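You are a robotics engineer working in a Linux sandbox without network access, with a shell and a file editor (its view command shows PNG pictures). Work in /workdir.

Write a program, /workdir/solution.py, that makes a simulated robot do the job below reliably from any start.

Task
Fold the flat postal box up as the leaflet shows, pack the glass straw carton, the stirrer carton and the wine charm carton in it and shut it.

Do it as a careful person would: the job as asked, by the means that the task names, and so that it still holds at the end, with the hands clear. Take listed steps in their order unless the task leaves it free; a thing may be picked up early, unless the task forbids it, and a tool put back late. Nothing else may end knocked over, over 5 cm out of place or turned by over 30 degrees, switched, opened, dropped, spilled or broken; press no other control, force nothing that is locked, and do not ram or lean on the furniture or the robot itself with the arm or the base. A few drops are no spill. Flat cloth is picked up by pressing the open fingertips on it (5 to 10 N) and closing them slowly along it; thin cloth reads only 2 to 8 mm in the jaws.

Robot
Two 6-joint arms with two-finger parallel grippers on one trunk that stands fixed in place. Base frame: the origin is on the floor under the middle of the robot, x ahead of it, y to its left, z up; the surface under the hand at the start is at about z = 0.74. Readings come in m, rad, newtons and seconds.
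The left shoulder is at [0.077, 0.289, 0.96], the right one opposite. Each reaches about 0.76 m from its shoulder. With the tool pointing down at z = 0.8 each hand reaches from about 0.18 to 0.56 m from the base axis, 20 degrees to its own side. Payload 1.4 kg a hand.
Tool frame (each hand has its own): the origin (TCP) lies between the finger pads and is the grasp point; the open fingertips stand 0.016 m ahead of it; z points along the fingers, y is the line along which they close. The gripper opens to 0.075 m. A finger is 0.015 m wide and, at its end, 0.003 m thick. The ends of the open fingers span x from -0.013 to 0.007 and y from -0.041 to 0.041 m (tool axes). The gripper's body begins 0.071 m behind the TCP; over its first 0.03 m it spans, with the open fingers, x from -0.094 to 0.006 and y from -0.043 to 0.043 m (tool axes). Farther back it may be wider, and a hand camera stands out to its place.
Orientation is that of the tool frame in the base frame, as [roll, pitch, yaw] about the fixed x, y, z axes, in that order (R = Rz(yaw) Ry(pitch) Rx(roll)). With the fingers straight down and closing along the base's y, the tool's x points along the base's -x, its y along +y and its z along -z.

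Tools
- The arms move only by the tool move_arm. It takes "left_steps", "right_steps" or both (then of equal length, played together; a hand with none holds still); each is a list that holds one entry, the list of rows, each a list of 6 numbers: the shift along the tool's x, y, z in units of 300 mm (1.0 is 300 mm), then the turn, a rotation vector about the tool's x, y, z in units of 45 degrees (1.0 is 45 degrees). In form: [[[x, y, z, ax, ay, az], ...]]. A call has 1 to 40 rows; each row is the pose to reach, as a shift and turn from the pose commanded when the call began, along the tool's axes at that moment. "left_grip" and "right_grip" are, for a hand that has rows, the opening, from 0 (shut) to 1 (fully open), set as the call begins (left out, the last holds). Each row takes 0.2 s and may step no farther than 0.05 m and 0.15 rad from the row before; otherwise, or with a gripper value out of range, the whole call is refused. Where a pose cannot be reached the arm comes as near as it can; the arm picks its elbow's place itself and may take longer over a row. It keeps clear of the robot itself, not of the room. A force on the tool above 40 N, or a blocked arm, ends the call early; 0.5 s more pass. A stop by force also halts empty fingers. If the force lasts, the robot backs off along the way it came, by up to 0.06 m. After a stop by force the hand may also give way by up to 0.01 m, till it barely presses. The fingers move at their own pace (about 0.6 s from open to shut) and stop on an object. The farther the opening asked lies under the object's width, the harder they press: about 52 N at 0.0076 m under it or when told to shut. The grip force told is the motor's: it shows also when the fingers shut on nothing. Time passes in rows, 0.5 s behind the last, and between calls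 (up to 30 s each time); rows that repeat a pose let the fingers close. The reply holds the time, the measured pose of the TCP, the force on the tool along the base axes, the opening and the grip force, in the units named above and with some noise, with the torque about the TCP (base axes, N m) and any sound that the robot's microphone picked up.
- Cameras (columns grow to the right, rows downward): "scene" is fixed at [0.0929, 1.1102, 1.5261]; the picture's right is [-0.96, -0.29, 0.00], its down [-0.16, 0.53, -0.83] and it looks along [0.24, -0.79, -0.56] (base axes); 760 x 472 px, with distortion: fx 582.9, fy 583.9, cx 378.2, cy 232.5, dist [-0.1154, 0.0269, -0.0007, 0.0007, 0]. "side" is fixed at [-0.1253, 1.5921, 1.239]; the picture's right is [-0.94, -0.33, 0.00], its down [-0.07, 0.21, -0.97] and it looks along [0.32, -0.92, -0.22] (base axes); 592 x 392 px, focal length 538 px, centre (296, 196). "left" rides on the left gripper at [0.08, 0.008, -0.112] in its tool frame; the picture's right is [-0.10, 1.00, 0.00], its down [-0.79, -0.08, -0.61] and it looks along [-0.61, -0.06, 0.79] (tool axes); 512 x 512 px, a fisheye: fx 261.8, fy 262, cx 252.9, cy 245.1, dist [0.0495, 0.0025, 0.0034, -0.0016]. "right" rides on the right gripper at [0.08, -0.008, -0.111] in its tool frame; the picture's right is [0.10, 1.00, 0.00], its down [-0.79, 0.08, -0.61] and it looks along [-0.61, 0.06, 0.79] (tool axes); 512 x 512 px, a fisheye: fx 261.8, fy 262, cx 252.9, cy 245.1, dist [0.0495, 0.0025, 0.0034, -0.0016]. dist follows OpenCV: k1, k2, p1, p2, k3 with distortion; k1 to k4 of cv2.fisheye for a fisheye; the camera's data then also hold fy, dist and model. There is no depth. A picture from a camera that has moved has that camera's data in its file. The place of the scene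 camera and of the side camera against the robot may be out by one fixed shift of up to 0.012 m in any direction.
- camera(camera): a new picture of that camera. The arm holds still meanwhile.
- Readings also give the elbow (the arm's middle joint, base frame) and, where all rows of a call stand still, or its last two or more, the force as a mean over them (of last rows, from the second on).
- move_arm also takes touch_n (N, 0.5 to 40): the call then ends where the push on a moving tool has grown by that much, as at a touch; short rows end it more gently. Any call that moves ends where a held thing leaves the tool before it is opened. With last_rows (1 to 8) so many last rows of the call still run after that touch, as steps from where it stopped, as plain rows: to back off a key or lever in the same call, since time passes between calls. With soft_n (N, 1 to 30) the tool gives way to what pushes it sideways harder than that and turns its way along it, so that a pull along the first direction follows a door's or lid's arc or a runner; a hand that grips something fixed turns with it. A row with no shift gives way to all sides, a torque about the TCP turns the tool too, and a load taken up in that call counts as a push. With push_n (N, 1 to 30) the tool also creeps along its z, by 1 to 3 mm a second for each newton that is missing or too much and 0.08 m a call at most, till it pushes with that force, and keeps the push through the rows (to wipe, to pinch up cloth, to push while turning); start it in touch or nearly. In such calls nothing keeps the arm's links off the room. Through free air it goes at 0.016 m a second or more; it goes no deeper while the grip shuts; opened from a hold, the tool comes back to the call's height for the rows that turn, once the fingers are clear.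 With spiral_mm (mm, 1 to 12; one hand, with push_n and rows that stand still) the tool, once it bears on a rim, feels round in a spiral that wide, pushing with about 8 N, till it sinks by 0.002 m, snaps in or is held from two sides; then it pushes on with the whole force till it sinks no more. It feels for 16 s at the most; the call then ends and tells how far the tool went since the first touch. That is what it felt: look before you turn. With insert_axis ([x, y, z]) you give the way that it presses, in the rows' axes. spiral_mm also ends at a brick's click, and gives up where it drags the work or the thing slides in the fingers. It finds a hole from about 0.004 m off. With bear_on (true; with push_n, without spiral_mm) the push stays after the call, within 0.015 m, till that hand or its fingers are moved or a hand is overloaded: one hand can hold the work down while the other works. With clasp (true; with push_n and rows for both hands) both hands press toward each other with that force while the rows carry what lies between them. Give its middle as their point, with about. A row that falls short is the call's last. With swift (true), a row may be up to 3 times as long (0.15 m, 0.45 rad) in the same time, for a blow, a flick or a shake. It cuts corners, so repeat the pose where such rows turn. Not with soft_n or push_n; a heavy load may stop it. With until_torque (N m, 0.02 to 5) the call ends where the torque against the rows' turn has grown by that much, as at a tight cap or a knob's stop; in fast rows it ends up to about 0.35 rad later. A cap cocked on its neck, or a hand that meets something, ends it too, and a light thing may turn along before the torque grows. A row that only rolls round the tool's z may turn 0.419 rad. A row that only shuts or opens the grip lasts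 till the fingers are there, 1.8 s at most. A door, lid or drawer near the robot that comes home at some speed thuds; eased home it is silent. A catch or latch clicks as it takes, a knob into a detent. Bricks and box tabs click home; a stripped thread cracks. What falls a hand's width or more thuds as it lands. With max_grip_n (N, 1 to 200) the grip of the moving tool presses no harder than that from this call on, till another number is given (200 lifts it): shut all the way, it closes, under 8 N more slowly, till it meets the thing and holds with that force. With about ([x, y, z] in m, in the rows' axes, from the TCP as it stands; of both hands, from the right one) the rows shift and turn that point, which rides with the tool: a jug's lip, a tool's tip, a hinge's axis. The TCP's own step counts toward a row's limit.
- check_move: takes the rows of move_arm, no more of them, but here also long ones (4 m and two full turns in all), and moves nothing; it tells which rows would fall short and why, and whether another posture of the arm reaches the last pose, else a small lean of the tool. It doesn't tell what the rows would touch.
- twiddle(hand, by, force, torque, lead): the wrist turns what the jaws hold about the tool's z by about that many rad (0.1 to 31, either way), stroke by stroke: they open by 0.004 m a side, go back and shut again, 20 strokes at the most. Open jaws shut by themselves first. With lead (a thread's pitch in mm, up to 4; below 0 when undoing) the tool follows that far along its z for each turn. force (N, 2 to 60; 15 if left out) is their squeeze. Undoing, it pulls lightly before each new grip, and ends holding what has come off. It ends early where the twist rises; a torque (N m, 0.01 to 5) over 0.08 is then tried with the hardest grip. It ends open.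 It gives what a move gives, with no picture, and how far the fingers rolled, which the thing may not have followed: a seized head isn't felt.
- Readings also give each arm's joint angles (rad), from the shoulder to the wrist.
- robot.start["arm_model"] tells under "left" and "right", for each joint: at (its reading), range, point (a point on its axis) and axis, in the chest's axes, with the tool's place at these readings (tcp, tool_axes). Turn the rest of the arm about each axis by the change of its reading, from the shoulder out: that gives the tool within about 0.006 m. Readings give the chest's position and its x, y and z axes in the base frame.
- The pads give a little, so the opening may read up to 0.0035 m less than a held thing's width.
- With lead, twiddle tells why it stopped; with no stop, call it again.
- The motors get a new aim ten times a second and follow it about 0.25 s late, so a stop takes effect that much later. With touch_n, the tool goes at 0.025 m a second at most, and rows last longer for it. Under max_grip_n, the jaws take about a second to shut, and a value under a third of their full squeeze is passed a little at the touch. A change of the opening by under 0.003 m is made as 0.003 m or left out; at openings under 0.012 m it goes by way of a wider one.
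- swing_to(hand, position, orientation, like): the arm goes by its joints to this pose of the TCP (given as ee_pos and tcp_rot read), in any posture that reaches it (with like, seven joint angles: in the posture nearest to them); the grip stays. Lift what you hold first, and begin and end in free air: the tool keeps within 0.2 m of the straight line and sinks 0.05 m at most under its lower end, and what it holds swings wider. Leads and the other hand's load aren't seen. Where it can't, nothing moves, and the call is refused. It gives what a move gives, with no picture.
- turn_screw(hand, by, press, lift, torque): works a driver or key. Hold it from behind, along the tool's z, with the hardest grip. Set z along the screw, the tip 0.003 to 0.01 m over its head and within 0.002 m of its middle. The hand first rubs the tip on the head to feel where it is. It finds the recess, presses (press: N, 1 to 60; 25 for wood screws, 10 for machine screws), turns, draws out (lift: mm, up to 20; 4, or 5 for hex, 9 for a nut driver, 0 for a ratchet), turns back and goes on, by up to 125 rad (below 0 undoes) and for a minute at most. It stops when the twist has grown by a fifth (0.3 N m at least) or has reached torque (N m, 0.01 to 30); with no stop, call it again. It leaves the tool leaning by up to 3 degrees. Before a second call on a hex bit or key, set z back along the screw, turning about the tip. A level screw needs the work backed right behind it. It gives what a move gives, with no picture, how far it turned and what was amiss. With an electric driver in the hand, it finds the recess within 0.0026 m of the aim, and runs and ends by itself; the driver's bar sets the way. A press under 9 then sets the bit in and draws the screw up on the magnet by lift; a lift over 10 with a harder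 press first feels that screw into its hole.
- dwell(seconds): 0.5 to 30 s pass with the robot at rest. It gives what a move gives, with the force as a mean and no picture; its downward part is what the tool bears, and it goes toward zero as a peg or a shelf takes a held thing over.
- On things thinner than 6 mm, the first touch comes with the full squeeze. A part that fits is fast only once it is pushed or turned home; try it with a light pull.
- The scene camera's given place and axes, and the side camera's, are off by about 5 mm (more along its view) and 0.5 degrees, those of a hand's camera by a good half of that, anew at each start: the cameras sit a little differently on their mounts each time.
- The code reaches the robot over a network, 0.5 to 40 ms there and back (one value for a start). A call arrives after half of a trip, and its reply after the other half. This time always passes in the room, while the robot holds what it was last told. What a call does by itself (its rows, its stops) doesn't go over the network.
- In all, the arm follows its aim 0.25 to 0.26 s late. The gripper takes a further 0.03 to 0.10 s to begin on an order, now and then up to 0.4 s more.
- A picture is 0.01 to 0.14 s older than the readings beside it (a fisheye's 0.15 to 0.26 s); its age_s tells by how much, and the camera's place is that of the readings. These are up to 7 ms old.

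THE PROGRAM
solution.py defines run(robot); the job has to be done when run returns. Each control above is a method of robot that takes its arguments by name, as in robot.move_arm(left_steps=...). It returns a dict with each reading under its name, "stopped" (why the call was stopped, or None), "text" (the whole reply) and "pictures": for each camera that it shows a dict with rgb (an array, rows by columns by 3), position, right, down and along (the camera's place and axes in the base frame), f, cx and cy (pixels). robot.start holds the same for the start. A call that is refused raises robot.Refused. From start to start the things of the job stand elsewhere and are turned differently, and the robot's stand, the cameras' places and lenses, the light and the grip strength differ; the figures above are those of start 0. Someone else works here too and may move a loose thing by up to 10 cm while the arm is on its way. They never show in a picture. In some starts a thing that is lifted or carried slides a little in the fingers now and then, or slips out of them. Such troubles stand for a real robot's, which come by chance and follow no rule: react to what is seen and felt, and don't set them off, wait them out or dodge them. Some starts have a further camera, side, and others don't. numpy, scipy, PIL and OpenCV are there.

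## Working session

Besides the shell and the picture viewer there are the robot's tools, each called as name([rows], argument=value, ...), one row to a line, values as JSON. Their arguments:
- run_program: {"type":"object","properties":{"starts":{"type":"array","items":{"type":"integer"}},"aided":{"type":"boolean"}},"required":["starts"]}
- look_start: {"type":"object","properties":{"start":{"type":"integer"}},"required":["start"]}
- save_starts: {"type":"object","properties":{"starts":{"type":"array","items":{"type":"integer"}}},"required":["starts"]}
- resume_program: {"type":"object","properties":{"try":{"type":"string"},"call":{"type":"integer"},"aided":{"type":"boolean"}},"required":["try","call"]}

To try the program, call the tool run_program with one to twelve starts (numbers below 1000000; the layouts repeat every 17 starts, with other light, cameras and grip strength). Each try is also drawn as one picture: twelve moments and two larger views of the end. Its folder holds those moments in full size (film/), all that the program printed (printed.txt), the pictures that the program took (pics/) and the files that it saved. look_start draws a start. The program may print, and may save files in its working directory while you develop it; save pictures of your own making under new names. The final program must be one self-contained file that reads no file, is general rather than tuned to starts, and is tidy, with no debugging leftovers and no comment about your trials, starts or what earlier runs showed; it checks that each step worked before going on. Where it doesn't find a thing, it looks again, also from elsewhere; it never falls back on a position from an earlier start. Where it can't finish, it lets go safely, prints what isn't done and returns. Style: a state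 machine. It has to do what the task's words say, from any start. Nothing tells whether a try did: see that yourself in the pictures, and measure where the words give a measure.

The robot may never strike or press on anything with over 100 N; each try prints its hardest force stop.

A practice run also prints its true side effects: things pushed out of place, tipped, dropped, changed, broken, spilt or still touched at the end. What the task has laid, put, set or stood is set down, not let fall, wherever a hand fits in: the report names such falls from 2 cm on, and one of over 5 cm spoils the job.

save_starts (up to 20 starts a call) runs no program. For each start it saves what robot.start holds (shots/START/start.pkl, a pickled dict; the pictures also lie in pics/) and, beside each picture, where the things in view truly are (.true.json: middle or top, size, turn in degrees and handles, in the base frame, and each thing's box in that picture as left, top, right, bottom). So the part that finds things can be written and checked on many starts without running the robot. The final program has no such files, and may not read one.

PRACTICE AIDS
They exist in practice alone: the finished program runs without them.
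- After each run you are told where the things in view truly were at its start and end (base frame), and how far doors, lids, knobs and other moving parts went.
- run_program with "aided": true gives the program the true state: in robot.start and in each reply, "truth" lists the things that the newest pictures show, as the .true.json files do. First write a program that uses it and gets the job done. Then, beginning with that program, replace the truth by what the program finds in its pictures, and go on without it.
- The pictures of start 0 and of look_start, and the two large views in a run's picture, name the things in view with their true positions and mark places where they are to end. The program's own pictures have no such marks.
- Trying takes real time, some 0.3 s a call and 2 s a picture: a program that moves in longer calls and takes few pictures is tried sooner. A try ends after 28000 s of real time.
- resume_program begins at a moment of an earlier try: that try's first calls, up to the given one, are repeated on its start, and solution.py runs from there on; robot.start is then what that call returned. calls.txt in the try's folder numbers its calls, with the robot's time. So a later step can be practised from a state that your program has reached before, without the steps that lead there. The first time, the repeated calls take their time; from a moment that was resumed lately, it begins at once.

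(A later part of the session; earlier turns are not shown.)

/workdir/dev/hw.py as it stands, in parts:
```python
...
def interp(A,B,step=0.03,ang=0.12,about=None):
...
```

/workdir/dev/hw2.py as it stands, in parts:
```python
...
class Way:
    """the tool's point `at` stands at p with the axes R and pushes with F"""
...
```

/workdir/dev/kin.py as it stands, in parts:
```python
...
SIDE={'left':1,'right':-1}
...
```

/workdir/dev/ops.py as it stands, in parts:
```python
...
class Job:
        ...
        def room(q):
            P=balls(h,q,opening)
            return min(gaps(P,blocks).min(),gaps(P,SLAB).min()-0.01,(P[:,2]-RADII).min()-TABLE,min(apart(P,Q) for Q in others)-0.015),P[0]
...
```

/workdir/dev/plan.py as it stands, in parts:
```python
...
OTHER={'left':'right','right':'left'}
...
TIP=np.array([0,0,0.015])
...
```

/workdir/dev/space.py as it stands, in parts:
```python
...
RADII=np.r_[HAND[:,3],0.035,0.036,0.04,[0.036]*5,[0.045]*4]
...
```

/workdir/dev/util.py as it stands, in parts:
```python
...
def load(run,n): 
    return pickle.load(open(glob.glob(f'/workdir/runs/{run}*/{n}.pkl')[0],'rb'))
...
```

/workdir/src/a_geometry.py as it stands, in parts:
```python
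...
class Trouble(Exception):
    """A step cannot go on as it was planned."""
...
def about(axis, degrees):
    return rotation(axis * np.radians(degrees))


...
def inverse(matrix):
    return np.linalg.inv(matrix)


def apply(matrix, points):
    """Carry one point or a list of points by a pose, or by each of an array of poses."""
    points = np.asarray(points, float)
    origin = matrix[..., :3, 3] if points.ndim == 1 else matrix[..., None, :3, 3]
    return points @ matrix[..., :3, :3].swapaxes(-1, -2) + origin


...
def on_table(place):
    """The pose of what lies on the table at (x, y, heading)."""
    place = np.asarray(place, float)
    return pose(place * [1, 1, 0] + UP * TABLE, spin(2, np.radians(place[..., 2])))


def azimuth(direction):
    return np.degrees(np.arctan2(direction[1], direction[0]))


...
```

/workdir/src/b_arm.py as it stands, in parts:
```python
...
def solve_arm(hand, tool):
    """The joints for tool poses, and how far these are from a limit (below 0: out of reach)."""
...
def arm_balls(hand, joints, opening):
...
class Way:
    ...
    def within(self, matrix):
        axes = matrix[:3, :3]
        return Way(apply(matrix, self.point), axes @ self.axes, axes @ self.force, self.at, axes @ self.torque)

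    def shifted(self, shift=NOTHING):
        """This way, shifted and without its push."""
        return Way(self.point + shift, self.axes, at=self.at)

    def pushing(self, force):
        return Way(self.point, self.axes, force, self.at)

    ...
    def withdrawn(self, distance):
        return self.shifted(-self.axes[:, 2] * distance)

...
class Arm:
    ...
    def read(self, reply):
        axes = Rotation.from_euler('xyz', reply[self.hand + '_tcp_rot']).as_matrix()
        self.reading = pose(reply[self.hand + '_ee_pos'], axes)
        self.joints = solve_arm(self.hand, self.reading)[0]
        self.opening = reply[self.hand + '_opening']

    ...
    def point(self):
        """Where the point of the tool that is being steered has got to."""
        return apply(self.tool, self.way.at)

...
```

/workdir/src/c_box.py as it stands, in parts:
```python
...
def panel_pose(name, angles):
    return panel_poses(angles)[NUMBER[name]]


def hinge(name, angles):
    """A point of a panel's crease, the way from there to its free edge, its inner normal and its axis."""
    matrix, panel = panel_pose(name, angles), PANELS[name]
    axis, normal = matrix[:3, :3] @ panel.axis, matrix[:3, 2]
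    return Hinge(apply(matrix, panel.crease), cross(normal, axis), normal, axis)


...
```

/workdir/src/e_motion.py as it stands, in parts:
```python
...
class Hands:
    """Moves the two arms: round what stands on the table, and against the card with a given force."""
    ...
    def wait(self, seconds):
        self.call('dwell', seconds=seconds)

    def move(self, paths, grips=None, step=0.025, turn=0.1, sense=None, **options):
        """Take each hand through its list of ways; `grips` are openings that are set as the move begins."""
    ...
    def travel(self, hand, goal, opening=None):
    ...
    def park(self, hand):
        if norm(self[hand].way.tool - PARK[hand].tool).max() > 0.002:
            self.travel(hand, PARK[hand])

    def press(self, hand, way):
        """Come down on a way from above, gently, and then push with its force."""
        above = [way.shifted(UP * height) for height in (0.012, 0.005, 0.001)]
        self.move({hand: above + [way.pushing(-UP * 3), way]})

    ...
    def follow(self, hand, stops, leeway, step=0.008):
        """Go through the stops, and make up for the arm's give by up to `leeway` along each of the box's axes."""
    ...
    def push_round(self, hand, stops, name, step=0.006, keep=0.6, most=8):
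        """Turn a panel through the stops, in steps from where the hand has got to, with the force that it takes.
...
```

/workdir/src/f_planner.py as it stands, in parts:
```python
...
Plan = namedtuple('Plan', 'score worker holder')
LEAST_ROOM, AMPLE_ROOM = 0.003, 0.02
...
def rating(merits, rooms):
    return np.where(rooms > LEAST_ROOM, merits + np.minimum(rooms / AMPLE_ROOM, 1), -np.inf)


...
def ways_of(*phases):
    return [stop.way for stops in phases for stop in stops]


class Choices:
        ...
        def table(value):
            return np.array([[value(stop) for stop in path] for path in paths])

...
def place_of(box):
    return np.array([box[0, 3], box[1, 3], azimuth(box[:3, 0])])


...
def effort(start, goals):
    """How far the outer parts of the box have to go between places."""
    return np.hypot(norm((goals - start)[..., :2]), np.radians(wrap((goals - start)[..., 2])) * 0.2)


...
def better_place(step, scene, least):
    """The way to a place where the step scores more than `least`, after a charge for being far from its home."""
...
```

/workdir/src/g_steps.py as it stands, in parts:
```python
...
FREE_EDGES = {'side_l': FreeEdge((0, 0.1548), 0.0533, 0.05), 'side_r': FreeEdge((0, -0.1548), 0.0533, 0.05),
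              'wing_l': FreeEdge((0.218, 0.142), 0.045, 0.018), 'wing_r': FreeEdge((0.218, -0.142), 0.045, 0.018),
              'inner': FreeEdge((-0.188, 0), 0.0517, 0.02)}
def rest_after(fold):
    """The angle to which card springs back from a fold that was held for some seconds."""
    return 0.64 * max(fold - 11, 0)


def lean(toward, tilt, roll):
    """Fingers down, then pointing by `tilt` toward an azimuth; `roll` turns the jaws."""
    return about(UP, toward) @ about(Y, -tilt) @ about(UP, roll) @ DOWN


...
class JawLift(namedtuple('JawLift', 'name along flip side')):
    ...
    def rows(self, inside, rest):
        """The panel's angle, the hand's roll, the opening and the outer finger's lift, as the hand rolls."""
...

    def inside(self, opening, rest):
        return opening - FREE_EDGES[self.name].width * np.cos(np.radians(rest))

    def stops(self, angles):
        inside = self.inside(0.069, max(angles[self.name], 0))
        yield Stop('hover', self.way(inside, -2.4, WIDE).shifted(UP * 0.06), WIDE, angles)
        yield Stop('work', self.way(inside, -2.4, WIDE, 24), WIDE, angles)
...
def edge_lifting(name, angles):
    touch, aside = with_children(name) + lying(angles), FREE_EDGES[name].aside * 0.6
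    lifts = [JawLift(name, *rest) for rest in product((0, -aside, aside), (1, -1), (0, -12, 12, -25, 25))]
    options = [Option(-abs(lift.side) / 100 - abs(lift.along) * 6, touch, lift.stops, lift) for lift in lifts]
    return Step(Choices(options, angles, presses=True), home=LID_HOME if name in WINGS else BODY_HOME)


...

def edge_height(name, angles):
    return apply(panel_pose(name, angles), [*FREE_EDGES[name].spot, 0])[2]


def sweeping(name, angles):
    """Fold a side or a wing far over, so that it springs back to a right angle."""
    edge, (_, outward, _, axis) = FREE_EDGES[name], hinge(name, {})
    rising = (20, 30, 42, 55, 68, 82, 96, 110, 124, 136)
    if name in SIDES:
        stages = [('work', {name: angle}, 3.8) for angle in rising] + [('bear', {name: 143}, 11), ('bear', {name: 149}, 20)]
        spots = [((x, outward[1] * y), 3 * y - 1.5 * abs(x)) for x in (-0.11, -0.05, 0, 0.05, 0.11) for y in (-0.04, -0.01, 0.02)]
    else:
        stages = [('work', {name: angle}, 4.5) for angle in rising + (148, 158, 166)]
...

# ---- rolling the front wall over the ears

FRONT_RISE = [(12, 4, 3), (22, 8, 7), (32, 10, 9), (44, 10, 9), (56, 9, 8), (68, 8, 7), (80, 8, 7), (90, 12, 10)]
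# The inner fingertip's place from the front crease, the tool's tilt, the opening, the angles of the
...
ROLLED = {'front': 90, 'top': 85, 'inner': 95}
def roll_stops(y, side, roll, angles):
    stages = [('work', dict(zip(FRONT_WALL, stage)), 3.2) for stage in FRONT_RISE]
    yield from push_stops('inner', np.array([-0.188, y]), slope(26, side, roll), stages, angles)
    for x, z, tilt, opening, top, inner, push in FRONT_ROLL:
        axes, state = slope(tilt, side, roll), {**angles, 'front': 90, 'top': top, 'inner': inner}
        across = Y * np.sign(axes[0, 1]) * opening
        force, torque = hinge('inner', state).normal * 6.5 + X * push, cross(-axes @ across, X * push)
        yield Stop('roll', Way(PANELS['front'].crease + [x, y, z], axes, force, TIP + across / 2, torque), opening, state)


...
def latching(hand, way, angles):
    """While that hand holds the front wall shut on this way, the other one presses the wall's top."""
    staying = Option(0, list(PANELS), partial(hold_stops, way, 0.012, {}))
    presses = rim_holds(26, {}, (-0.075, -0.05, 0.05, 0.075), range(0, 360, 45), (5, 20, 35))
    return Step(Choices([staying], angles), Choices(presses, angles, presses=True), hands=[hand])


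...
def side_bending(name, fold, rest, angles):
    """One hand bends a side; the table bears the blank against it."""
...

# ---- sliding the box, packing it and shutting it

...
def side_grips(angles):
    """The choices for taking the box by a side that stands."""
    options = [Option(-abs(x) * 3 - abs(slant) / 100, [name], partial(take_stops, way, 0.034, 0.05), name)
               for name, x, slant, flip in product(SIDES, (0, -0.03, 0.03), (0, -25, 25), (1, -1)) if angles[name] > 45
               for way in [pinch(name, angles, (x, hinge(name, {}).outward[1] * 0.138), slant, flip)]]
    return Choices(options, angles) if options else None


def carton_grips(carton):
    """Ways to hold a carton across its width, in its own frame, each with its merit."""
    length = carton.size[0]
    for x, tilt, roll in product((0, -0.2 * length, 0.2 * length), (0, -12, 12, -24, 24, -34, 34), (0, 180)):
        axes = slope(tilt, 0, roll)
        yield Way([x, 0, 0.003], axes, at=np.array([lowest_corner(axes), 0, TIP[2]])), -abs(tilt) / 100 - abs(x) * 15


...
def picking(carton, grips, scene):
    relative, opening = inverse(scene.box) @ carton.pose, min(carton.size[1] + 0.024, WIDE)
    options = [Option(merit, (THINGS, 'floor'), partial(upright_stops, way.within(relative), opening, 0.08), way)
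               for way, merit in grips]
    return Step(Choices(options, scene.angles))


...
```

```bash
cd /workdir/src && python3 - <<'EOF'
s=open('g_steps.py').read()
s=s.replace('''    def inside(self, opening, rest):
        return opening - FREE_EDGES[self.name].width * np.cos(np.radians(rest))

    def stops(self, angles):
        inside = self.inside(0.069, max(angles[self.name], 0))
''','''    def inside(self, opening, rest):
        return opening - FREE_EDGES[self.name].width * np.cos(np.radians(rest))

    def stops(self, angles):
        inside = self.inside(0.069, edge_angle(self.name, angles))
''')
s=s.replace('''def edge_height(name, angles):
    return apply(panel_pose(name, angles), [*FREE_EDGES[name].spot, 0])[2]


''','')
s=s.replace('''def lean(toward''','''def edge_height(name, angles):
    return apply(panel_pose(name, angles), [*FREE_EDGES[name].spot, 0])[2]


def edge_angle(name, angles):
    """How steeply the card rises to a panel's free edge."""
    if angles[name] > 45:
        return angles[name]
    return np.degrees(np.arcsin(np.clip(edge_height(name, angles) / FREE_EDGES[name].width, 0, 1)))


def lean(toward''')
s=s.replace('''    stages = [('work', dict(zip(FRONT_WALL, stage)), 3.2) for stage in FRONT_RISE]
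''','''    stages = [('work', {'front': front, 'top': angles['top'] + top, 'inner': angles['inner'] + inner}, 3.2)
              for front, top, inner in FRONT_RISE]
''').replace("FRONT_RISE = [","# The front wall's angle as it rises, and by how much its top and the inner wall give meanwhile.\nFRONT_RISE = [")
open('g_steps.py','w').write(s)
s=open('f_planner.py').read()
s+='''def best_slide(choices, places, scene):
    """The grip in which one hand takes the box farthest along the places, and the places that it gets to."""
    slides = []
    for hand in SIDE:
        fits = choices.fits(hand, scene.box, scene.room, 20)
        for index, number in enumerate(fits.numbers):
            joints, margins = solve_arm(hand, on_table(places)[:, None] @ choices.tools[number])
            gaps = (scene.room.gaps(arm_balls(hand, joints, choices.openings[number])) - RADII).min(-1)
            rooms = np.minimum.accumulate(np.minimum(0.1 * margins, gaps).min(1))
            count = np.count_nonzero(rooms > 2 * LEAST_ROOM)
            if count > 2:
                score = 6 * count / len(places) + rating(fits.merits[index], min(fits.rooms[index], rooms[count - 1]))
                slides.append((score, choices.stance(hand, fits, index), places[:count]))
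    if not slides:
        raise Trouble('no hand can slide the box')
    return max(slides, key=lambda slide: slide[0])[1:]


'''
open('f_planner.py','w').write(s)
EOF
cat > d_room.py <<'EOF'
# ======================================================================== what stands round the box

class Room:
    """How far each place over the table is from the robot's body and from the things on the table."""

    CORNER, CELL, SHAPE = np.array([-0.1, -0.8, TABLE]), 0.01, (110, 170, 32)

    def __init__(self, taken, edge):
        """`taken` marks the cells that things fill; `edge` is the table's near edge, as x = edge[0] * y + edge[1]."""
        cells = self.cells()
        body = (cells[..., 0] < 0.165) & (np.abs(cells[..., 1]) < 0.515) & (np.abs(cells[..., 2] - 0.862) < 0.048)
        self.distances = (ndimage.distance_transform_edt(~(taken | body)) - 0.5) * self.CELL
        self.edge = edge

    @classmethod
    def cells(cls):
        return cls.CORNER + (np.moveaxis(np.indices(cls.SHAPE), 0, -1) + 0.5) * cls.CELL

    def gaps(self, points):
        index = np.clip(((points - self.CORNER) / self.CELL).astype(int), 0, np.array(self.SHAPE) - 1)
        return self.distances[index[..., 0], index[..., 1], index[..., 2]]

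    def behind_edge(self, points):
        return points[..., 0] - np.polyval(self.edge, points[..., 1])


EOF
cat > h_job.py <<'EOF'
# ======================================================================== the job

class Job:
    """The state machine. Each state checks what is seen, does one step if need be, and names the next state."""

    def __init__(self, robot):
        self.scene = Scene(robot.start)
        self.hands = Hands(robot, self.scene)
        self.eyes = Eyes(self.hands, self.scene)
        self.tries = Counter()

    @property
    def angles(self):
        return self.scene.angles

    # ---- the states

    def survey(self):
        self.eyes.survey()
        return self.fold_sides

    def fold_sides(self):
        if max(self.angles[name] for name in SIDES) < 45:
            self.make_handle()
            return self.fold_sides
        for name in sorted(SIDES, key=self.angles.get):
            if self.angles[name] < 17:
                self.lift_edge(name)
            elif self.angles[name] < 84:
                self.sweep(name)
            else:
                continue
            return self.fold_sides
        return self.fold_ears

    def fold_ears(self):
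        for name in EARS:
            if self.angles[name] < 88:
                self.bend(name, partial(ear_bending, name, 161, rest_after(161)))
                return self.fold_ears
        return self.fold_front

    def fold_front(self):
        if self.angles['top'] + self.angles['inner'] > 165:
            return self.fold_wings
        if edge_angle('inner', self.angles) < 17:
            self.lift_edge('inner')
        else:
            self.roll_front()
        return self.fold_front

    def fold_wings(self):
        for name in WINGS:
            if self.angles[name] < 17:
                self.lift_edge(name)
            elif self.angles[name] < 90:
                self.sweep(name)
            else:
                continue
            return self.fold_wings
        return self.fold_back

    def fold_back(self):
        if self.angles['back'] > 25:
            return self.fold_flap
        self.raise_back()
        return self.fold_back

    def fold_flap(self):
        if self.angles['flap'] > 75:
            return self.pack
        self.bend('flap', partial(flap_bending, 137, rest_after(137)))
        return self.fold_flap

    def pack(self):
        for carton in self.scene.cartons:
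            if not self.scene.holds(carton):
                self.pack_carton(carton)
                return self.pack
        return self.shut

    def shut(self):
        if self.angles['back'] + self.angles['lid'] > 173:
            return self.finish
        self.shut_lid()
        return self.shut

    def finish(self):
        for hand in SIDE:
            self.hands.park(hand)

    def run(self):
        state = self.survey
        while state:
            state = state()

    # ---- what all steps share

    def count(self, what, most):
        self.tries[what] += 1
        if self.tries[what] > most:
            raise Trouble(f'{what} did not work')

    def prepare(self, make_step):
        """Plan a step; slide the box to a better place first if it cannot be done well where the box lies."""
        for slides_left in (3, 2, 1, 0):
            step = make_step(self.angles)
            plan = step.plan(self.scene.box, self.scene.room)
            worth = plan.score - 4 * effort(step.home, place_of(self.scene.box)) if plan else -np.inf
            if worth > 0.7 or not slides_left or max(self.angles[name] for name in SIDES) < 45:
                break
            places = better_place(step, self.scene, worth + 0.4)
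            if places is None:
                break
            self.slide(places)
        if not plan:
            raise Trouble('the arms do not reach the box')
        return plan

    def hover(self, stance):
        """Go to the first stop of a stance and look from there; returns its path for what was seen."""
        first = next(iter(stance.path(self.scene).values()))[0]
        self.hands.travel(stance.hand, first.way, first.opening)
        self.eyes.confirm(stance.hand)
        return stance.path(self.scene)

    def engage(self, plan):
        """Set the holding hand on the box, if there is one, and bring the working one over its work."""
        if plan.holder:
            self.hands.park(plan.worker.hand)
            self.hands.press(plan.holder.hand, self.hover(plan.holder)['hold'][0].way)
        else:
            self.hands.park(OTHER[plan.worker.hand])
        return plan.worker.hand, self.hover(plan.worker)

    def release(self, plan, expected):
        """Take the holding hand off, and see to what angles the panels have sprung back."""
        if plan.holder:
            self.hands.lift(plan.holder.hand)
        self.scene.expect(expected)
        self.eyes.inspect(list(expected))

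    def take(self, hand, path, force=200):
        self.hands.move({hand: ways_of(path['near'])}, step=0.012)
        self.hands.grip(hand, 0, force)
        if not 0.0008 < self.hands[hand].opening < 0.005:
            raise Trouble('the jaws missed the card')

    def let_go(self, hand, path):
        self.hands.move({hand: ways_of(path['ease'])}, step=0.012)
        self.hands.grip(hand, path['ease'][0].opening)
        self.hands.move({hand: ways_of(path['leave'])}, step=0.015)

    # ---- the steps

    def slide(self, places):
        self.count('sliding the box', 30)
        stance, places = best_slide(side_grips(self.angles), places, self.scene)
        hand, path = self.engage(Plan(0, stance, None))
        self.take(hand, path)
        grip = path['near'][0].way.within(inverse(self.scene.box))
        ways = [grip.within(box) for box in on_table(places)]
        self.hands.move({hand: [way.shifted(UP * 0.003) for way in ways[1:]] + ways[-1:]}, step=0.015, turn=0.08)
        self.scene.put(places[-1])
        self.hands.grip(hand, path['near'][0].opening)
        self.hands.move({hand: [ways[-1].withdrawn(0.05)]})
        self.eyes.inspect([stance.option.detail])

    def make_handle(self):
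        """Stand one side up where the blank lies, so that the box can be taken by it."""
        def ease(name):
            steps = edge_lifting(name, self.angles), side_bending(name, 110, 63, {**self.angles, name: 26})
            plans = [step.plan(self.scene.box, self.scene.room) for step in steps]
            return sum(plan.score if plan else -5 for plan in plans) + self.angles[name] / 5

        name = max(SIDES, key=ease)
        if self.angles[name] < 24:
            self.lift_edge(name)
        else:
            self.bend(name, partial(side_bending, name, 110, rest_after(110)))

    def lift_edge(self, name):
        self.count(f'lifting {name}', 10)
        plan = self.prepare(partial(edge_lifting, name))
        hands, (hand, _) = self.hands, self.engage(plan)
        lift, rest = plan.worker.option.detail, edge_angle(name, self.angles)

        def way(*arguments, **more):
            return lift.way(inside, *arguments, **more).within(self.scene.box)

        inside = lift.inside(0.069, rest)
        above = [way(-2.4, WIDE).shifted(UP * height) for height in (0.012, 0.005, 0.001)]
        hands.move({hand: above + [way(-2.4, WIDE, 2, -1), way(-2.4, WIDE, 14, -2)]})
        hands.grip(hand, 0, 5)
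        if hands[hand].opening > 0.05:
            inside = lift.inside(hands[hand].opening, rest)
            for count, (angle, roll, opening, up) in enumerate(lift.rows(inside, rest)):
                pull = np.interp(angle, [25, 50], [6, 1.8])
                hands.move({hand: [way(roll, opening, 24 * plan.worker.share, up, pull)]}, {hand: 0},
                           max_grip_n=11 + 0.4 * (count % 2))
                if hands[hand].opening < opening - 0.012:
                    hands.grip(hand, 0.9 * WIDE)
                    break
            else:
                hands.wait(3)
        else:
            angle, roll = rest, -2.4
        hands.move({hand: [way(roll, WIDE, 3)]}, {hand: WIDE}, max_grip_n=200)
        hands.move({hand: [way(roll, WIDE), way(roll / 2, WIDE).shifted(UP * 0.06)]})
        gain = max(rest_after(angle) - rest, 0)
        names = ('top', 'inner') if name == 'inner' else (name,)
        self.release(plan, {name: self.angles[name] + gain / len(names) for name in names})

    def sweep(self, name):
        self.count(f'folding {name}', 4)
        plan = self.prepare(partial(sweeping, name))
        hands, (hand, path) = self.hands, self.engage(plan)
        hands.move({hand: ways_of(path['near'], path['work'][:1])}, step=0.008)
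        if not hands.push_round(hand, path['work'], name):
            hands.lift(hand)
        else:
            if path['bear']:
                self.bear_down(hand, name, ways_of(path['bear']))
            else:
                hands.wait(6)
            back = [stop.way.shifted() for stop in path['work'][-2::-1] if stop.angles[name] > 90 - 10 * (name in WINGS)]
            hands.move({hand: back + [back[-1].shifted(UP * 0.06)]})
        self.release(plan, {name: 95})

    def bear_down(self, hand, name, ways):
        """Keep a side folded over for a while, with the force that keeps the fingertip on the last way."""
        crease, outward, _, _ = hinge(name, {})

        def angle(point):
            lever = apply(inverse(self.scene.box), point) - crease
            return azimuth([lever @ outward, lever[2]]) % 360

        share, end = 0.9, self.hands.time + 11
        self.hands.move({hand: ways[:1]}, step=0.008)
        while self.hands.time < end:
            self.hands.move({hand: [ways[-1].pushing(ways[-1].force * share)]})
            share = np.clip(share + 0.04 * (angle(ways[-1].point) + 3 - angle(self.hands[hand].point)), 0.3, 1.25)

    def bend(self, name, make_step):
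        self.count(f'bending {name}', 4)
        plan = self.prepare(make_step)
        hand, path = self.engage(plan)
        self.take(hand, path)
        self.hands.move({hand: ways_of(path['work'])}, step=0.012, turn=0.08)
        self.hands.wait(8)
        self.let_go(hand, path)
        self.release(plan, {name: path['leave'][0].angles[name]})

    def roll_front(self):
        self.count('rolling the front wall', 3)
        plan = self.prepare(rolling)
        hands, (hand, path) = self.hands, self.engage(plan)
        for way in ways_of(path['near'], path['work']):
            hands.move({hand: [way]}, step=0.008)
        hands.follow(hand, path['roll'], lambda stop: (0 if stop.way.torque.any() else 0.025, 0.008, 0.025), 0.005)
        self.latch_front(plan, path['roll'][-1].way.within(inverse(self.scene.box)))

    def latch_front(self, plan, last):
        """Shut the jaws on the front wall and the inner wall, and press the wall's top till its tabs click home."""
        hands, hand, other = self.hands, plan.worker.hand, plan.holder.hand

        def astride(opening):
            at = TIP - Y * np.sign(last.axes[0, 1]) * opening / 2
            return Way([-0.0781, last.point[1], 0.003], last.axes, -UP * 5, at)

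        hands.move({hand: [astride(0.04).within(self.scene.box)]}, step=0.005)
        hands.lift(other, 0.015)
        for opening in (0.03, 0.02, 0.012):
            hands.move({hand: [astride(opening).within(self.scene.box)]}, {hand: opening}, step=0.005)
        along = self.scene.box[:3, 0]
        self.scene.put(place_of(self.scene.box) + along * ((hands[hand].point - hands[hand].way.point) @ along - 0.001))
        self.scene.expect(ROLLED)
        pressing = latching(hand, hands[hand].way.within(inverse(self.scene.box)), self.angles).plan(self.scene.box, self.scene.room)
        if not pressing:
            raise Trouble('no hand reaches the top of the front wall')
        way = pressing.holder.path(self.scene)['hold'][0].way
        hands.travel(other, way.shifted(UP * 0.025))
        hands.press(other, way)
        hands.grip(hand, 0)
        hands.grip(hand, 0.045)
        hands.lift(other, 0.03)
        hands.park(other)
        hands.lift(hand, 0.08)
        self.release(plan._replace(holder=None), {**ROLLED, 'side_l': 89, 'side_r': 89, 'ear_lf': 90, 'ear_rf': 90})

    def raise_back(self):
        self.count('raising the back wall', 3)
        plan = self.prepare(back_raising)
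        hand, path = self.engage(plan)
        self.take(hand, path, 12)
        if self.hands.push_round(hand, path['work'], 'back', step=0.015, keep=0.8, most=4):
            self.hands.wait(6)
        self.let_go(hand, path)
        self.release(plan, {'back': 38, 'lid': 0})

    def pack_carton(self, carton):
        self.count(f'packing the {carton.name}', 5)
        scene, hands = self.scene, self.hands
        choices = picking(carton, carton_grips(carton), scene).work
        fits = {hand: choices.fits(hand, scene.box, scene.room, 30) for hand in SIDE}
        ratings = {hand: rating(fit.merits, fit.rooms) for hand, fit in fits.items()}
        hand = max(SIDE, key=lambda hand: ratings[hand].max(initial=-np.inf))
        grips = [(choices.options[number].detail, score - 1) for number, score in zip(fits[hand].numbers, ratings[hand])]
        if not grips:
            raise Trouble(f'no hand reaches the {carton.name}')
        plan = self.prepare(partial(placing, hand, carton, grips, scene.slots_for(carton)))
        grip = plan.worker.option.detail
        hands.park(OTHER[hand])
        hands.travel(hand, grip.within(carton.pose).shifted(UP * 0.08), min(carton.size[1] + 0.024, WIDE))
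        self.eyes.confirm_carton(hand, carton)
        way = grip.within(carton.pose)
        hands.move({hand: [way.shifted(UP * 0.03), way.shifted(UP * 0.012)]})
        hands.move({hand: [way]}, step=0.004)
        hands.grip(hand, 0, 20)
        if abs(hands[hand].opening - carton.size[1]) > 0.005:
            raise Trouble(f'the jaws missed the {carton.name}')
        scene.pick_up(carton, grip)
        hands.move({hand: [way.shifted(UP * 0.01), way.shifted(UP * 0.08)]}, step=0.015)
        path = plan.worker.path(scene)
        hands.travel(hand, path['hover'][0].way)
        self.eyes.confirm(hand)
        path = plan.worker.path(scene)
        way = path['work'][0].way
        hands.move({hand: ways_of(path['hover'], path['near']) + [way.shifted(UP * 0.008)]}, step=0.012)
        hands.move({hand: [way, way.pushing(-UP * 3)]}, step=0.004)
        scene.put_down(way)
        hands.grip(hand, carton.size[1] + 0.005)
        hands.move({hand: [way.shifted(UP * 0.03), way.shifted(UP * 0.08)]}, step=0.012)
        self.eyes.inspect_carton(carton)

    def shut_lid(self):
        self.count('shutting the lid', 3)
        plan = self.prepare(shutting)
        hands, guide = self.hands, plan.holder.hand
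        hands.grip(guide, 0.022)
        hand, path = self.engage(plan)
        hands.move({hand: ways_of(path['near'], path['work'][:1])}, step=0.008)
        hands.follow(hand, path['work'][1:], lambda stop: (0.012, 0.01, 0.012), 0.01)
        hands.follow(hand, path['tuck'], lambda stop: (0.012, 0.01, 0.025))
        way, away = hands[guide].way, -self.scene.box[:3, 0]
        shifts = NOTHING, UP * 0.004, UP * 0.01 + away * 0.02, UP * 0.04 + away * 0.06
        hands.move({guide: [way.shifted(shift) for shift in shifts]}, step=0.01)
        hands.follow(hand, path['alone'], lambda stop: (0.012, 0.01, 0.025))
        hands.move({hand: [path['alone'][-1].way.pushing(-UP * 9)]})
        hands.wait(5)
        hands.lift(hand, 0.1)
        self.release(plan._replace(holder=None), {'back': 88, 'lid': 92, 'flap': 88})


def run(robot):
    Job(robot).run()
EOF
cat > off.py <<'EOF'
import pickle,time,sys,glob,json
for f in ('a_geometry','b_arm','c_box','d_room','e_motion','f_planner','g_steps'): exec(open(f'/workdir/src/{f}.py').read())
exec(open('/workdir/src/truth.py').read())
np.set_printoptions(precision=3,suppress=True,linewidth=170)
def start(s):
    d=pickle.load(open(f'/workdir/shots/{s}/start.pkl','rb')); T={}
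    for f in glob.glob(f'/workdir/shots/{s}/pics/*.true.json'):
        for t in json.load(open(f))['things']: T[t['name']]=t
    return d,T
FLAT={n:0. for n in HINGES}
def brief(plan):
    if not plan: return 'None'
    return f'{plan.score:.2f}{plan.worker.hand[0]}({plan.worker.option.merit:.2f}/{plan.worker.share:.1f}'+(f';{plan.holder.option.merit:.2f}/{plan.holder.share:.1f})' if plan.holder else ')')
EOF
cat > truth.py <<'EOF'
# ---- development only: the true state
LONG={'front wall':'front','wall top':'top','inner wall':'inner','left side':'side_l','right side':'side_r','left front ear':'ear_lf','right front ear':'ear_rf','left back ear':'ear_lb','right back ear':'ear_rb','back wall':'back','lid':'lid','left lid wing':'wing_l','right lid wing':'wing_r','lid flap':'flap'}
def true_angles(T): return {LONG[n[16:]]:t['now'] for n,t in T.items() if 'now' in t and n[16:] in LONG}
def true_place(T):
    b=T['flat postal box']; P=[(0,0)];Q=[b['centre'][:2]]
    for n,p in {'left side':(0,0.1015),'right side':(0,-0.1015),'front wall':(-0.0766,0),'back wall':(0.0766,0)}.items():
        if 'flat postal box '+n in T: P.append(p);Q.append(T['flat postal box '+n]['pivot'][:2])
    P=np.array(P)@[1,1j];Q=np.array(Q)@[1,1j]; a=np.radians(b['yaw']+90)
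    if len(P)>3: a=np.angle(((Q-Q.mean())*np.conj(P-P.mean())).sum())
    c=Q.mean()-np.exp(1j*a)*P.mean()
    return np.array([c.real,c.imag,np.degrees(a)])
def true_room(T,skip=()):
    cells=Room.cells(); taken=np.zeros(Room.SHAPE,bool); T=dict(T)
    if 'white order tray' not in T and 'stirrer carton' in T:
        C=[t for n,t in T.items() if 'carton' in n and 'size' in t]; T['white order tray']=dict(centre=np.mean([t['centre'] for t in C],0)-UP*0.007,yaw=C[0]['yaw'],size=[0.18,0.24,0.012])
    for n,t in T.items():
        if ('carton' in n and 'size' in t or 'tray' in n) and n not in skip:
            taken|=(np.abs((cells-t['centre'])@about(UP,t['yaw']))<np.array(t['size'])/2+0.003).all(-1)
    return Room(taken,[0,0.22])
EOF
cat > t1.py <<'EOF'
exec(open('off.py').read())
d,T=start(0); room=true_room(T)
A=dict(FLAT); seq=[]
def go(tag,f,**after):
    t=time.time(); s=f(dict(A)); t1=time.time()-t; t=time.time(); p=s.plan(on_table(s.home),room); t2=time.time()-t
    print(tag,len(s.work.options),s.hold and len(s.hold.options),brief(p),f'{t1:.2f} {t2:.2f}',[brief(s.plan(on_table(s.home+d),room)) for d in ([0.03,0,0],[0,0.04,0],[0,-0.04,0],[0,0,-25],[0,0,25])]); A.update(after)
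A['side_l']=63
go('lift r',partial(edge_lifting,'side_r'),side_r=18)
go('sweep r',partial(sweeping,'side_r'),side_r=93)
go('sweep l',partial(sweeping,'side_l'),side_l=93)
for e in EARS: go(e,partial(ear_bending,e,161,96),**{e:95})
go('lift I',partial(edge_lifting,'inner'),top=9,inner=10)
go('roll',rolling,**ROLLED,side_l=89,side_r=89,ear_lf=90,ear_rf=90,ear_lb=80,ear_rb=80)
for w in WINGS: go('lift '+w,partial(edge_lifting,w),**{w:18}); go('sweep '+w,partial(sweeping,w),**{w:99})
go('back',back_raising,back=38)
go('flap',partial(flap_bending,137,80),flap=80)
go('shut',shutting)
for s in range(17):
    d,T=start(s); room=true_room(T); box=on_table(true_place(T))
    print(s,[brief(st.plan(box,room)) for n in SIDES for st in (edge_lifting(n,FLAT),side_bending(n,110,63,{**FLAT,n:26}))])
EOF
python3 t1.py
```

```text
lift r 30 None 2.00l(0.00/1.0) 0.02 0.00 ['None', '2.00l(0.00/1.0)', '1.88l(-0.12/1.0)', '2.00l(0.00/1.0)', '1.88l(-0.12/1.0)']
sweep r 228 902 None 0.91 0.01 ['None', 'None', 'None', '0.91r(-0.34/1.0;-0.02/1.0)', 'None']
sweep l 228 814 1.61l(-0.19/1.0;-0.20/1.0) 0.61 0.03 ['1.63l(-0.09/1.0;-0.28/1.0)', '1.50l(-0.19/1.0;-0.20/1.0)', '1.61l(-0.19/1.0;-0.20/1.0)', '1.71l(-0.09/1.0;-0.20/1.0)', '1.67r(-0.19/1.0;-0.11/1.0)']
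ear_lf 28 961 1.38l(-0.21/1.0;-0.41/1.0) 0.53 0.07 ['1.38l(-0.21/1.0;-0.41/1.0)', '1.38l(-0.21/1.0;-0.41/1.0)', '1.38l(-0.21/1.0;-0.41/1.0)', '1.58l(0.00/1.0;-0.41/1.0)', '1.07r(-0.52/1.0;-0.10/1.0)']
ear_rf 24 936 0.36l(-0.39/1.0;-0.41/1.0) 0.66 0.02 ['None', '0.92l(-0.21/1.0;-0.41/1.0)', 'None', '0.63l(-0.21/1.0;-0.32/1.0)', 'None']
ear_lb 24 913 1.83l(0.00/1.0;-0.17/1.0) 0.45 0.01 ['1.77l(0.00/1.0;-0.23/1.0)', '1.77l(0.00/1.0;-0.23/1.0)', '1.83l(0.00/1.0;-0.17/1.0)', '1.83l(0.00/1.0;-0.17/1.0)', '1.71l(-0.06/1.0;-0.23/1.0)']
ear_rb 24 891 1.62l(-0.21/1.0;-0.17/1.0) 0.47 0.02 ['1.56l(-0.21/1.0;-0.23/1.0)', '1.56l(-0.21/1.0;-0.23/1.0)', '1.62l(-0.21/1.0;-0.17/1.0)', '0.97l(-0.39/1.0;-0.17/1.0)', '1.56l(-0.21/1.0;-0.23/1.0)']
lift I 30 None 1.82l(-0.12/1.0) 0.02 0.00 ['1.82l(-0.12/1.0)', '1.82l(-0.12/1.0)', '1.82l(-0.12/1.0)', '1.82l(-0.12/1.0)', '1.82l(-0.12/1.0)']
roll 24 270 1.43r(-0.30/1.0;-0.24/1.0) 0.28 0.02 ['1.06r(-0.45/1.0;-0.24/1.0)', 'None', '1.49r(-0.15/1.0;-0.15/1.0)', 'None', '1.46r(-0.30/1.0;-0.24/1.0)']
lift wing_l 29 None 1.94l(-0.06/1.0) 0.02 0.00 ['2.00l(0.00/1.0)', '1.94l(-0.06/1.0)', '1.94l(-0.06/1.0)', '2.00l(0.00/1.0)', '2.00l(0.00/1.0)']
sweep wing_l 220 780 1.67r(-0.27/1.0;-0.06/1.0) 0.80 0.12 ['1.90r(-0.10/1.0;0.00/1.0)', '1.67r(-0.27/1.0;-0.06/1.0)', '1.56r(-0.35/1.0;-0.09/1.0)', '1.25r(-0.49/1.0;-0.06/1.0)', '1.94r(0.00/1.0;-0.06/1.0)']
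lift wing_r 29 None 2.00l(0.00/1.0) 0.02 0.00 ['2.00l(0.00/1.0)', '2.00l(0.00/1.0)', '2.00l(0.00/1.0)', '2.00l(0.00/1.0)', '2.00l(0.00/1.0)']
sweep wing_r 220 679 1.77l(0.00/1.0;-0.23/1.0) 0.71 0.02 ['1.73l(0.00/1.0;-0.23/1.0)', '1.35l(0.00/1.0;-0.23/0.8)', '1.89l(0.00/1.0;-0.09/1.0)', '0.55l(-0.23/1.0;-0.31/0.8)', '1.91l(0.00/1.0;-0.09/1.0)']
back 40 66 0.82l(-0.33/1.0;-0.24/1.0) 0.22 0.01 ['0.50l(-0.30/1.0;-0.24/1.0)', '0.48l(-0.40/1.0;-0.33/1.0)', '0.84l(-0.30/1.0;-0.09/1.0)', '0.32l(-0.58/1.0;-0.33/1.0)', '0.20l(-0.63/1.0;-0.09/1.0)']
flap 36 356 1.03l(-0.35/1.0;-0.10/1.0) 0.25 0.01 ['0.89l(-0.44/1.0;-0.10/1.0)', '0.85l(-0.60/1.0;-0.10/1.0)', '1.00l(-0.35/1.0;-0.10/1.0)', 'None', 'None']
shut 228 18 1.34l(-0.33/1.0;-0.06/1.0) 0.76 0.04 ['1.28l(-0.27/1.0;-0.15/1.0)', '1.13l(-0.18/1.0;-0.21/1.0)', '1.46l(-0.27/1.0;0.00/1.0)', '1.17l(-0.36/1.0;0.00/1.0)', '1.45l(-0.06/1.0;-0.21/1.0)']
0 ['2.00l(0.00/1.0)', '1.75l(-0.25/1.0)', '2.00l(0.00/1.0)', '1.22l(-0.78/1.0)']
1 ['2.00l(0.00/1.0)', '1.58l(-0.42/1.0)', '2.00l(0.00/1.0)', '1.28l(-0.58/1.0)']
2 ['2.00l(0.00/1.0)', '1.75l(-0.25/1.0)', '1.88l(-0.12/1.0)', '1.11r(-0.81/1.0)']
3 ['1.88l(-0.12/1.0)', '1.19l(-0.81/1.0)', '2.00l(0.00/1.0)', '1.59l(-0.41/1.0)']
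4 ['2.00l(0.00/1.0)', '1.75l(-0.25/1.0)', '2.00l(0.00/1.0)', '1.19r(-0.81/1.0)']
5 ['2.00l(0.00/1.0)', '0.28l(-0.94/1.0)', '2.00l(0.00/1.0)', 'None']
6 ['2.00l(0.00/1.0)', '1.38l(-0.62/1.0)', '2.00l(0.00/1.0)', '1.19r(-0.81/1.0)']
7 ['2.00l(0.00/1.0)', '1.75l(-0.25/1.0)', '1.09r(-0.25/0.7)', '1.06r(-0.94/1.0)']
8 ['2.00l(0.00/1.0)', '1.58l(-0.42/1.0)', 'None', 'None']
9 ['2.00l(0.00/1.0)', '0.86l(-0.78/1.0)', '0.57l(-0.43/0.9)', 'None']
10 ['2.00l(0.00/1.0)', '1.58l(-0.42/1.0)', 'None', 'None']
11 ['2.00l(0.00/1.0)', '1.38l(-0.62/1.0)', '2.00l(0.00/1.0)', '0.86l(-1.14/1.0)']
12 ['2.00l(0.00/1.0)', '1.22l(-0.78/1.0)', 'None', 'None']
13 ['2.00l(0.00/1.0)', '1.75l(-0.25/1.0)', '1.88l(-0.12/1.0)', '1.55r(-0.45/1.0)']
14 ['2.00l(0.00/1.0)', '1.75l(-0.25/1.0)', '0.91l(-0.25/0.8)', 'None']
15 ['2.00l(0.00/1.0)', '1.59l(-0.41/1.0)', '2.00l(0.00/1.0)', '1.22l(-0.78/1.0)']
16 ['2.00l(0.00/1.0)', '1.75l(-0.25/1.0)', '2.00l(0.00/1.0)', '1.22l(-0.78/1.0)']
```

```bash
cd /workdir/src && cat > t2.py <<'EOF'
exec(open('off.py').read())
room=Room(np.zeros(Room.SHAPE,bool),[0,0.2]); A=dict(FLAT)
H=list(range(25,171,15))
def go(tag,f,**after):
    s=f(dict(A)); A.update(after); print(tag)
    for y in (0.05,0.12,0.19):
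        print('  y',y,' | '.join(' '.join((lambda p:f'{p.score*10:2.0f}{p.worker.hand[0]}' if p else ' . ')(s.plan(on_table([x,y,h]),room)) for h in H) for x in (0.35,0.41,0.47)))
print(H)
A['side_l']=63; A['side_r']=18
go('sweep r',partial(sweeping,'side_r'),side_r=93,side_l=93)
go('rf',partial(ear_bending,'ear_rf',161,96),**{e:95 for e in EARS},top=9,inner=10)
go('roll',rolling,**ROLLED,side_l=89,side_r=89,ear_lf=90,ear_rf=90,ear_lb=80,ear_rb=80,wing_l=99,wing_r=99)
go('back',back_raising,back=38)
go('flap',partial(flap_bending,137,80),flap=80)
go('shut',shutting)
EOF
python3 t2.py
```

```text
[25, 40, 55, 70, 85, 100, 115, 130, 145, 160]
sweep r
  y 0.05 20r 19r 18r 16r  .  13l 17l 19l 19l 20l | 19r 18r 16r  .   .   .  13l 17l 18l 20l | 18r 16r  5r  .   .   .   .  12l 16l 18l
  y 0.12 20r 19r 18r 12r  .  12l 17l 19l 19l 20l | 19r 18r 16r  .   .   .  13l 16l 17l 18l | 18r 17r  .   .   .   .   .  10l 15l 17l
  y 0.19 20r 19r 17r  .   .  12l 15l 16l 17l 18l | 19r 17r 14r  .   .   .   8l 13l 14l 16l | 18r 17r  .   .   .   .   .   1l  9l 13l
rf
  y 0.05  .   .   .   .   .  12r  .   .   .   .  |  .   .   .   .   .   .   .   .   .   .  |  .   .   .   .   .   .   .   .   .   . 
  y 0.12  .   .   .   .   .   .   .   .   .   .  |  .   .   4l  .   .   .   .   .   .   .  |  .   0l  .   .   .   .   .   .   .   . 
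  y 0.19  .   .   .   .   .   3l  .   .   .   .  |  .   .   6l  6l  4l  .   .   .   .   .  |  .   6l 12l  .   .   .   .   .   .   . 
roll
  y 0.05  .   .   .  17r 18r 18r 18r 16r 12r  .  |  .  14r 17r 18r 18r 18r 17r 15r  .   .  | 12r 15r 18r 17r 17r 17r 15r  7r  .   . 
  y 0.12  .   .  11r 17r 18r 18r 17r 16r 12r  .  |  .  14r 17r 17r 17r 17r 17r 15r  .   .  | 11r  .   7r 15r 15r 15r 15r  .   .   . 
  y 0.19  .   .  10r 12r 16r 15r 15r 15r  5r  .  |  .   .   .   6r 14r 15r 15r 13r  .   .  |  .   .   .   .   .  10r 11r  .   .   . 
back
  y 0.05  5l  2l  5l  4l  5l  2l  .   .   .   .  |  .   2l  2l  0l  .   .   .   .   .   .  |  .   .   1l  .   .   .   .   .   .   . 
  y 0.12  7l  3l  4l  8l  7l  5l  1l -2l  .   .  |  .   3l  3l  6l  7l  4l  .   .   .   .  |  .   .   1l -1l  .   .   .   .   .   . 
  y 0.19  7l  6l  3l  6l  9l  8l  8l -2l  .   .  |  .   3l  3l  3l  8l  8l  1l  1l -4l  .  |  .   .   .  -2l -2l  .   .   .   .   . 
flap
  y 0.05  .   .   9l 10l  9l  .   .   .   .   .  |  .   .   8l 12l 13l  .   .   .   .   .  |  .   .   4l 13l 13l 10l  .   .   .   . 
  y 0.12  .   .   6l 10l 11l  .   .   .   .   .  |  .   .   .   9l 10l  9l  .   .   .   .  |  .   .   .  10l 13l 11l  .   .   .   . 
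  y 0.19  .   .   .   7l 11l 12l  .   .   .   .  |  .   .   .   .  10l 12l  .   .   .   .  |  .   .   .   5l  9l 12l  8l  .   .   . 
shut
  y 0.05  .  12l 13l 16l 18l 18l 17l 11l  .   .  |  .   .  13l 15l 17l 18l 16l 15l  .   .  |  .   .   5l 13l 15l 16l 15l  .   .   . 
  y 0.12  .  11l 13l 16l 16l 18l 16l 10l  .   .  |  .   .  12l 13l 15l 16l 16l 12l  .   .  |  .   .   .  13l 13l 15l  9l  .   .   . 
  y 0.19  .   4l 12l 14l 15l 16l 15l  5l  .   .  |  .   .   5l 13l 13l 14l 13l  .   .   .  |  .   .   .  10l 12l  .   .   .   .   . 
```

```bash
cd /workdir/src && cat > t2.py <<'EOF'
exec(open('off.py').read())
room=Room(np.zeros(Room.SHAPE,bool),[0,0.2]); A={**FLAT,'side_l':93,'side_r':93}
H=list(range(-30,181,15)); print(H)
def go(tag,f,**after):
    s=f({**A,**after}); print(tag)
    for y in (0.1,0.2):
        print('  y',y,' | '.join(' '.join((lambda p:f'{p.score*10:2.0f}{p.worker.hand[0]}' if p else ' . ')(s.plan(on_table([x,y,h]),room)) for h in H) for x in (0.38,0.46)))
    return s
for e in EARS: s=go(e,partial(ear_bending,e,161,96))
print([(o.stops.args[1][0],o.stops.args[2],o.stops.args[3]) for o in s.work.options if o.stops.args[4]==0])
go('rf110',partial(ear_bending,'ear_rf',110,63)); go('rf63',partial(ear_bending,'ear_rf',161,96),ear_rf=63)
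EOF
python3 t2.py | sed 's/np.float64//g'
```

```text
[-30, -15, 0, 15, 30, 45, 60, 75, 90, 105, 120, 135, 150, 165, 180]
ear_lf
  y 0.1  .   .   .   .   .   .  12l 16l  7l 16r 18r 17r 16r 16r  .  |  .   .   .  12l 15l 16l 16l 14l 13l 14r 17r 16r 16r  .   . 
  y 0.2  .   .   .   .   .   .  12l 16l 14l  9r 15r 16r 14r  .   .  |  .   .   .   .  14l 16l 16l 14l 13l  .   .   .   .   .   . 
ear_rf
  y 0.1  .  12r 12r  .   .   .   .   .   .   .   .   .   .   .   .  | 14r 13r  .   .   .   .   .   .   .   .   .   .   .   .   . 
  y 0.2  .  13r 13r  .   .   .   .   4l  8l  3l  .   .   .   .   .  |  .   .   .   .   .   6l 13l  .   .   .   .   .   .   .   . 
ear_lb
  y 0.1  .   .   .   .  18l 18l 18l 18l 18l 17l  7r  .   .  12r 12r |  .   .   .   .  15l 18l 18l 18l 18l 16l 14r 14r 14r 13r  . 
  y 0.2  .   .   .   .   8l 18l 18l 18l 18l 18l 13l  .   .  13r 13r |  .   .   .   .   .  18l 18l 18l 18l 17l 15l  4l  .   .   . 
ear_rb
  y 0.1 16r 16r  .   .   .   .  16l 16l 16l 15l  .   .   .   .   .  | 16r  .   .   .   .   .   .   5l 10l 15l  .   .   .   .   . 
  y 0.2 14r  .   .   .   .  11l 14l 16l 16l 16l 15l  .   .   .   .  |  .   .   .   .   .   .   .   .  14l 15l 15l  .   .   .   . 
[((0.1172), (-90.0), 1), ((0.1172), (-75.0), 1), ((0.1172), (-62.0), 1), ((0.1172), (-50.0), 1), ((0.1172), (-50.0), -1), ((0.1232), (-90.0), 1), ((0.1232), (-75.0), 1), ((0.1232), (-75.0), -1), ((0.1232), (-105.0), 1), ((0.1232), (-62.0), 1), ((0.1232), (-62.0), -1), ((0.1232), (-118.0), 1), ((0.1232), (-50.0), 1), ((0.1232), (-50.0), -1)]
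rf110
  y 0.1 11l 14r 14r  7r  .  19r 20r 18r 17r 14r  .   .   8l 17l 19l | 16l 14r  .  11l 12l 16r  .   7r  8r  .   .   .   .   .  16l
  y 0.2 10l 15r 15r  .   .  12r 10l 13l 14l 14l  9l  .   .  13l 18l |  8r  .   .   8l 12l 15l 15l  .   .   .   .   .   .   .  16l
rf63
  y 0.1 15l 15r 17r 18r 18r 15r 14l 14l 14l 14l 13l 13l 11l 10l  .  | 14l 15r 15r 15r 14r  7r 10l 13l 11l  8l  0l  .   .   .   . 
  y 0.2 16l 15r 16r 16r 16r 13l 14l 14l 14l 14l 13l 12l 11l  .   5l |  7l 14r 13r  9r 12l 14l 14l 14l 14l 13l 11l  2l -2l  .   7l
```

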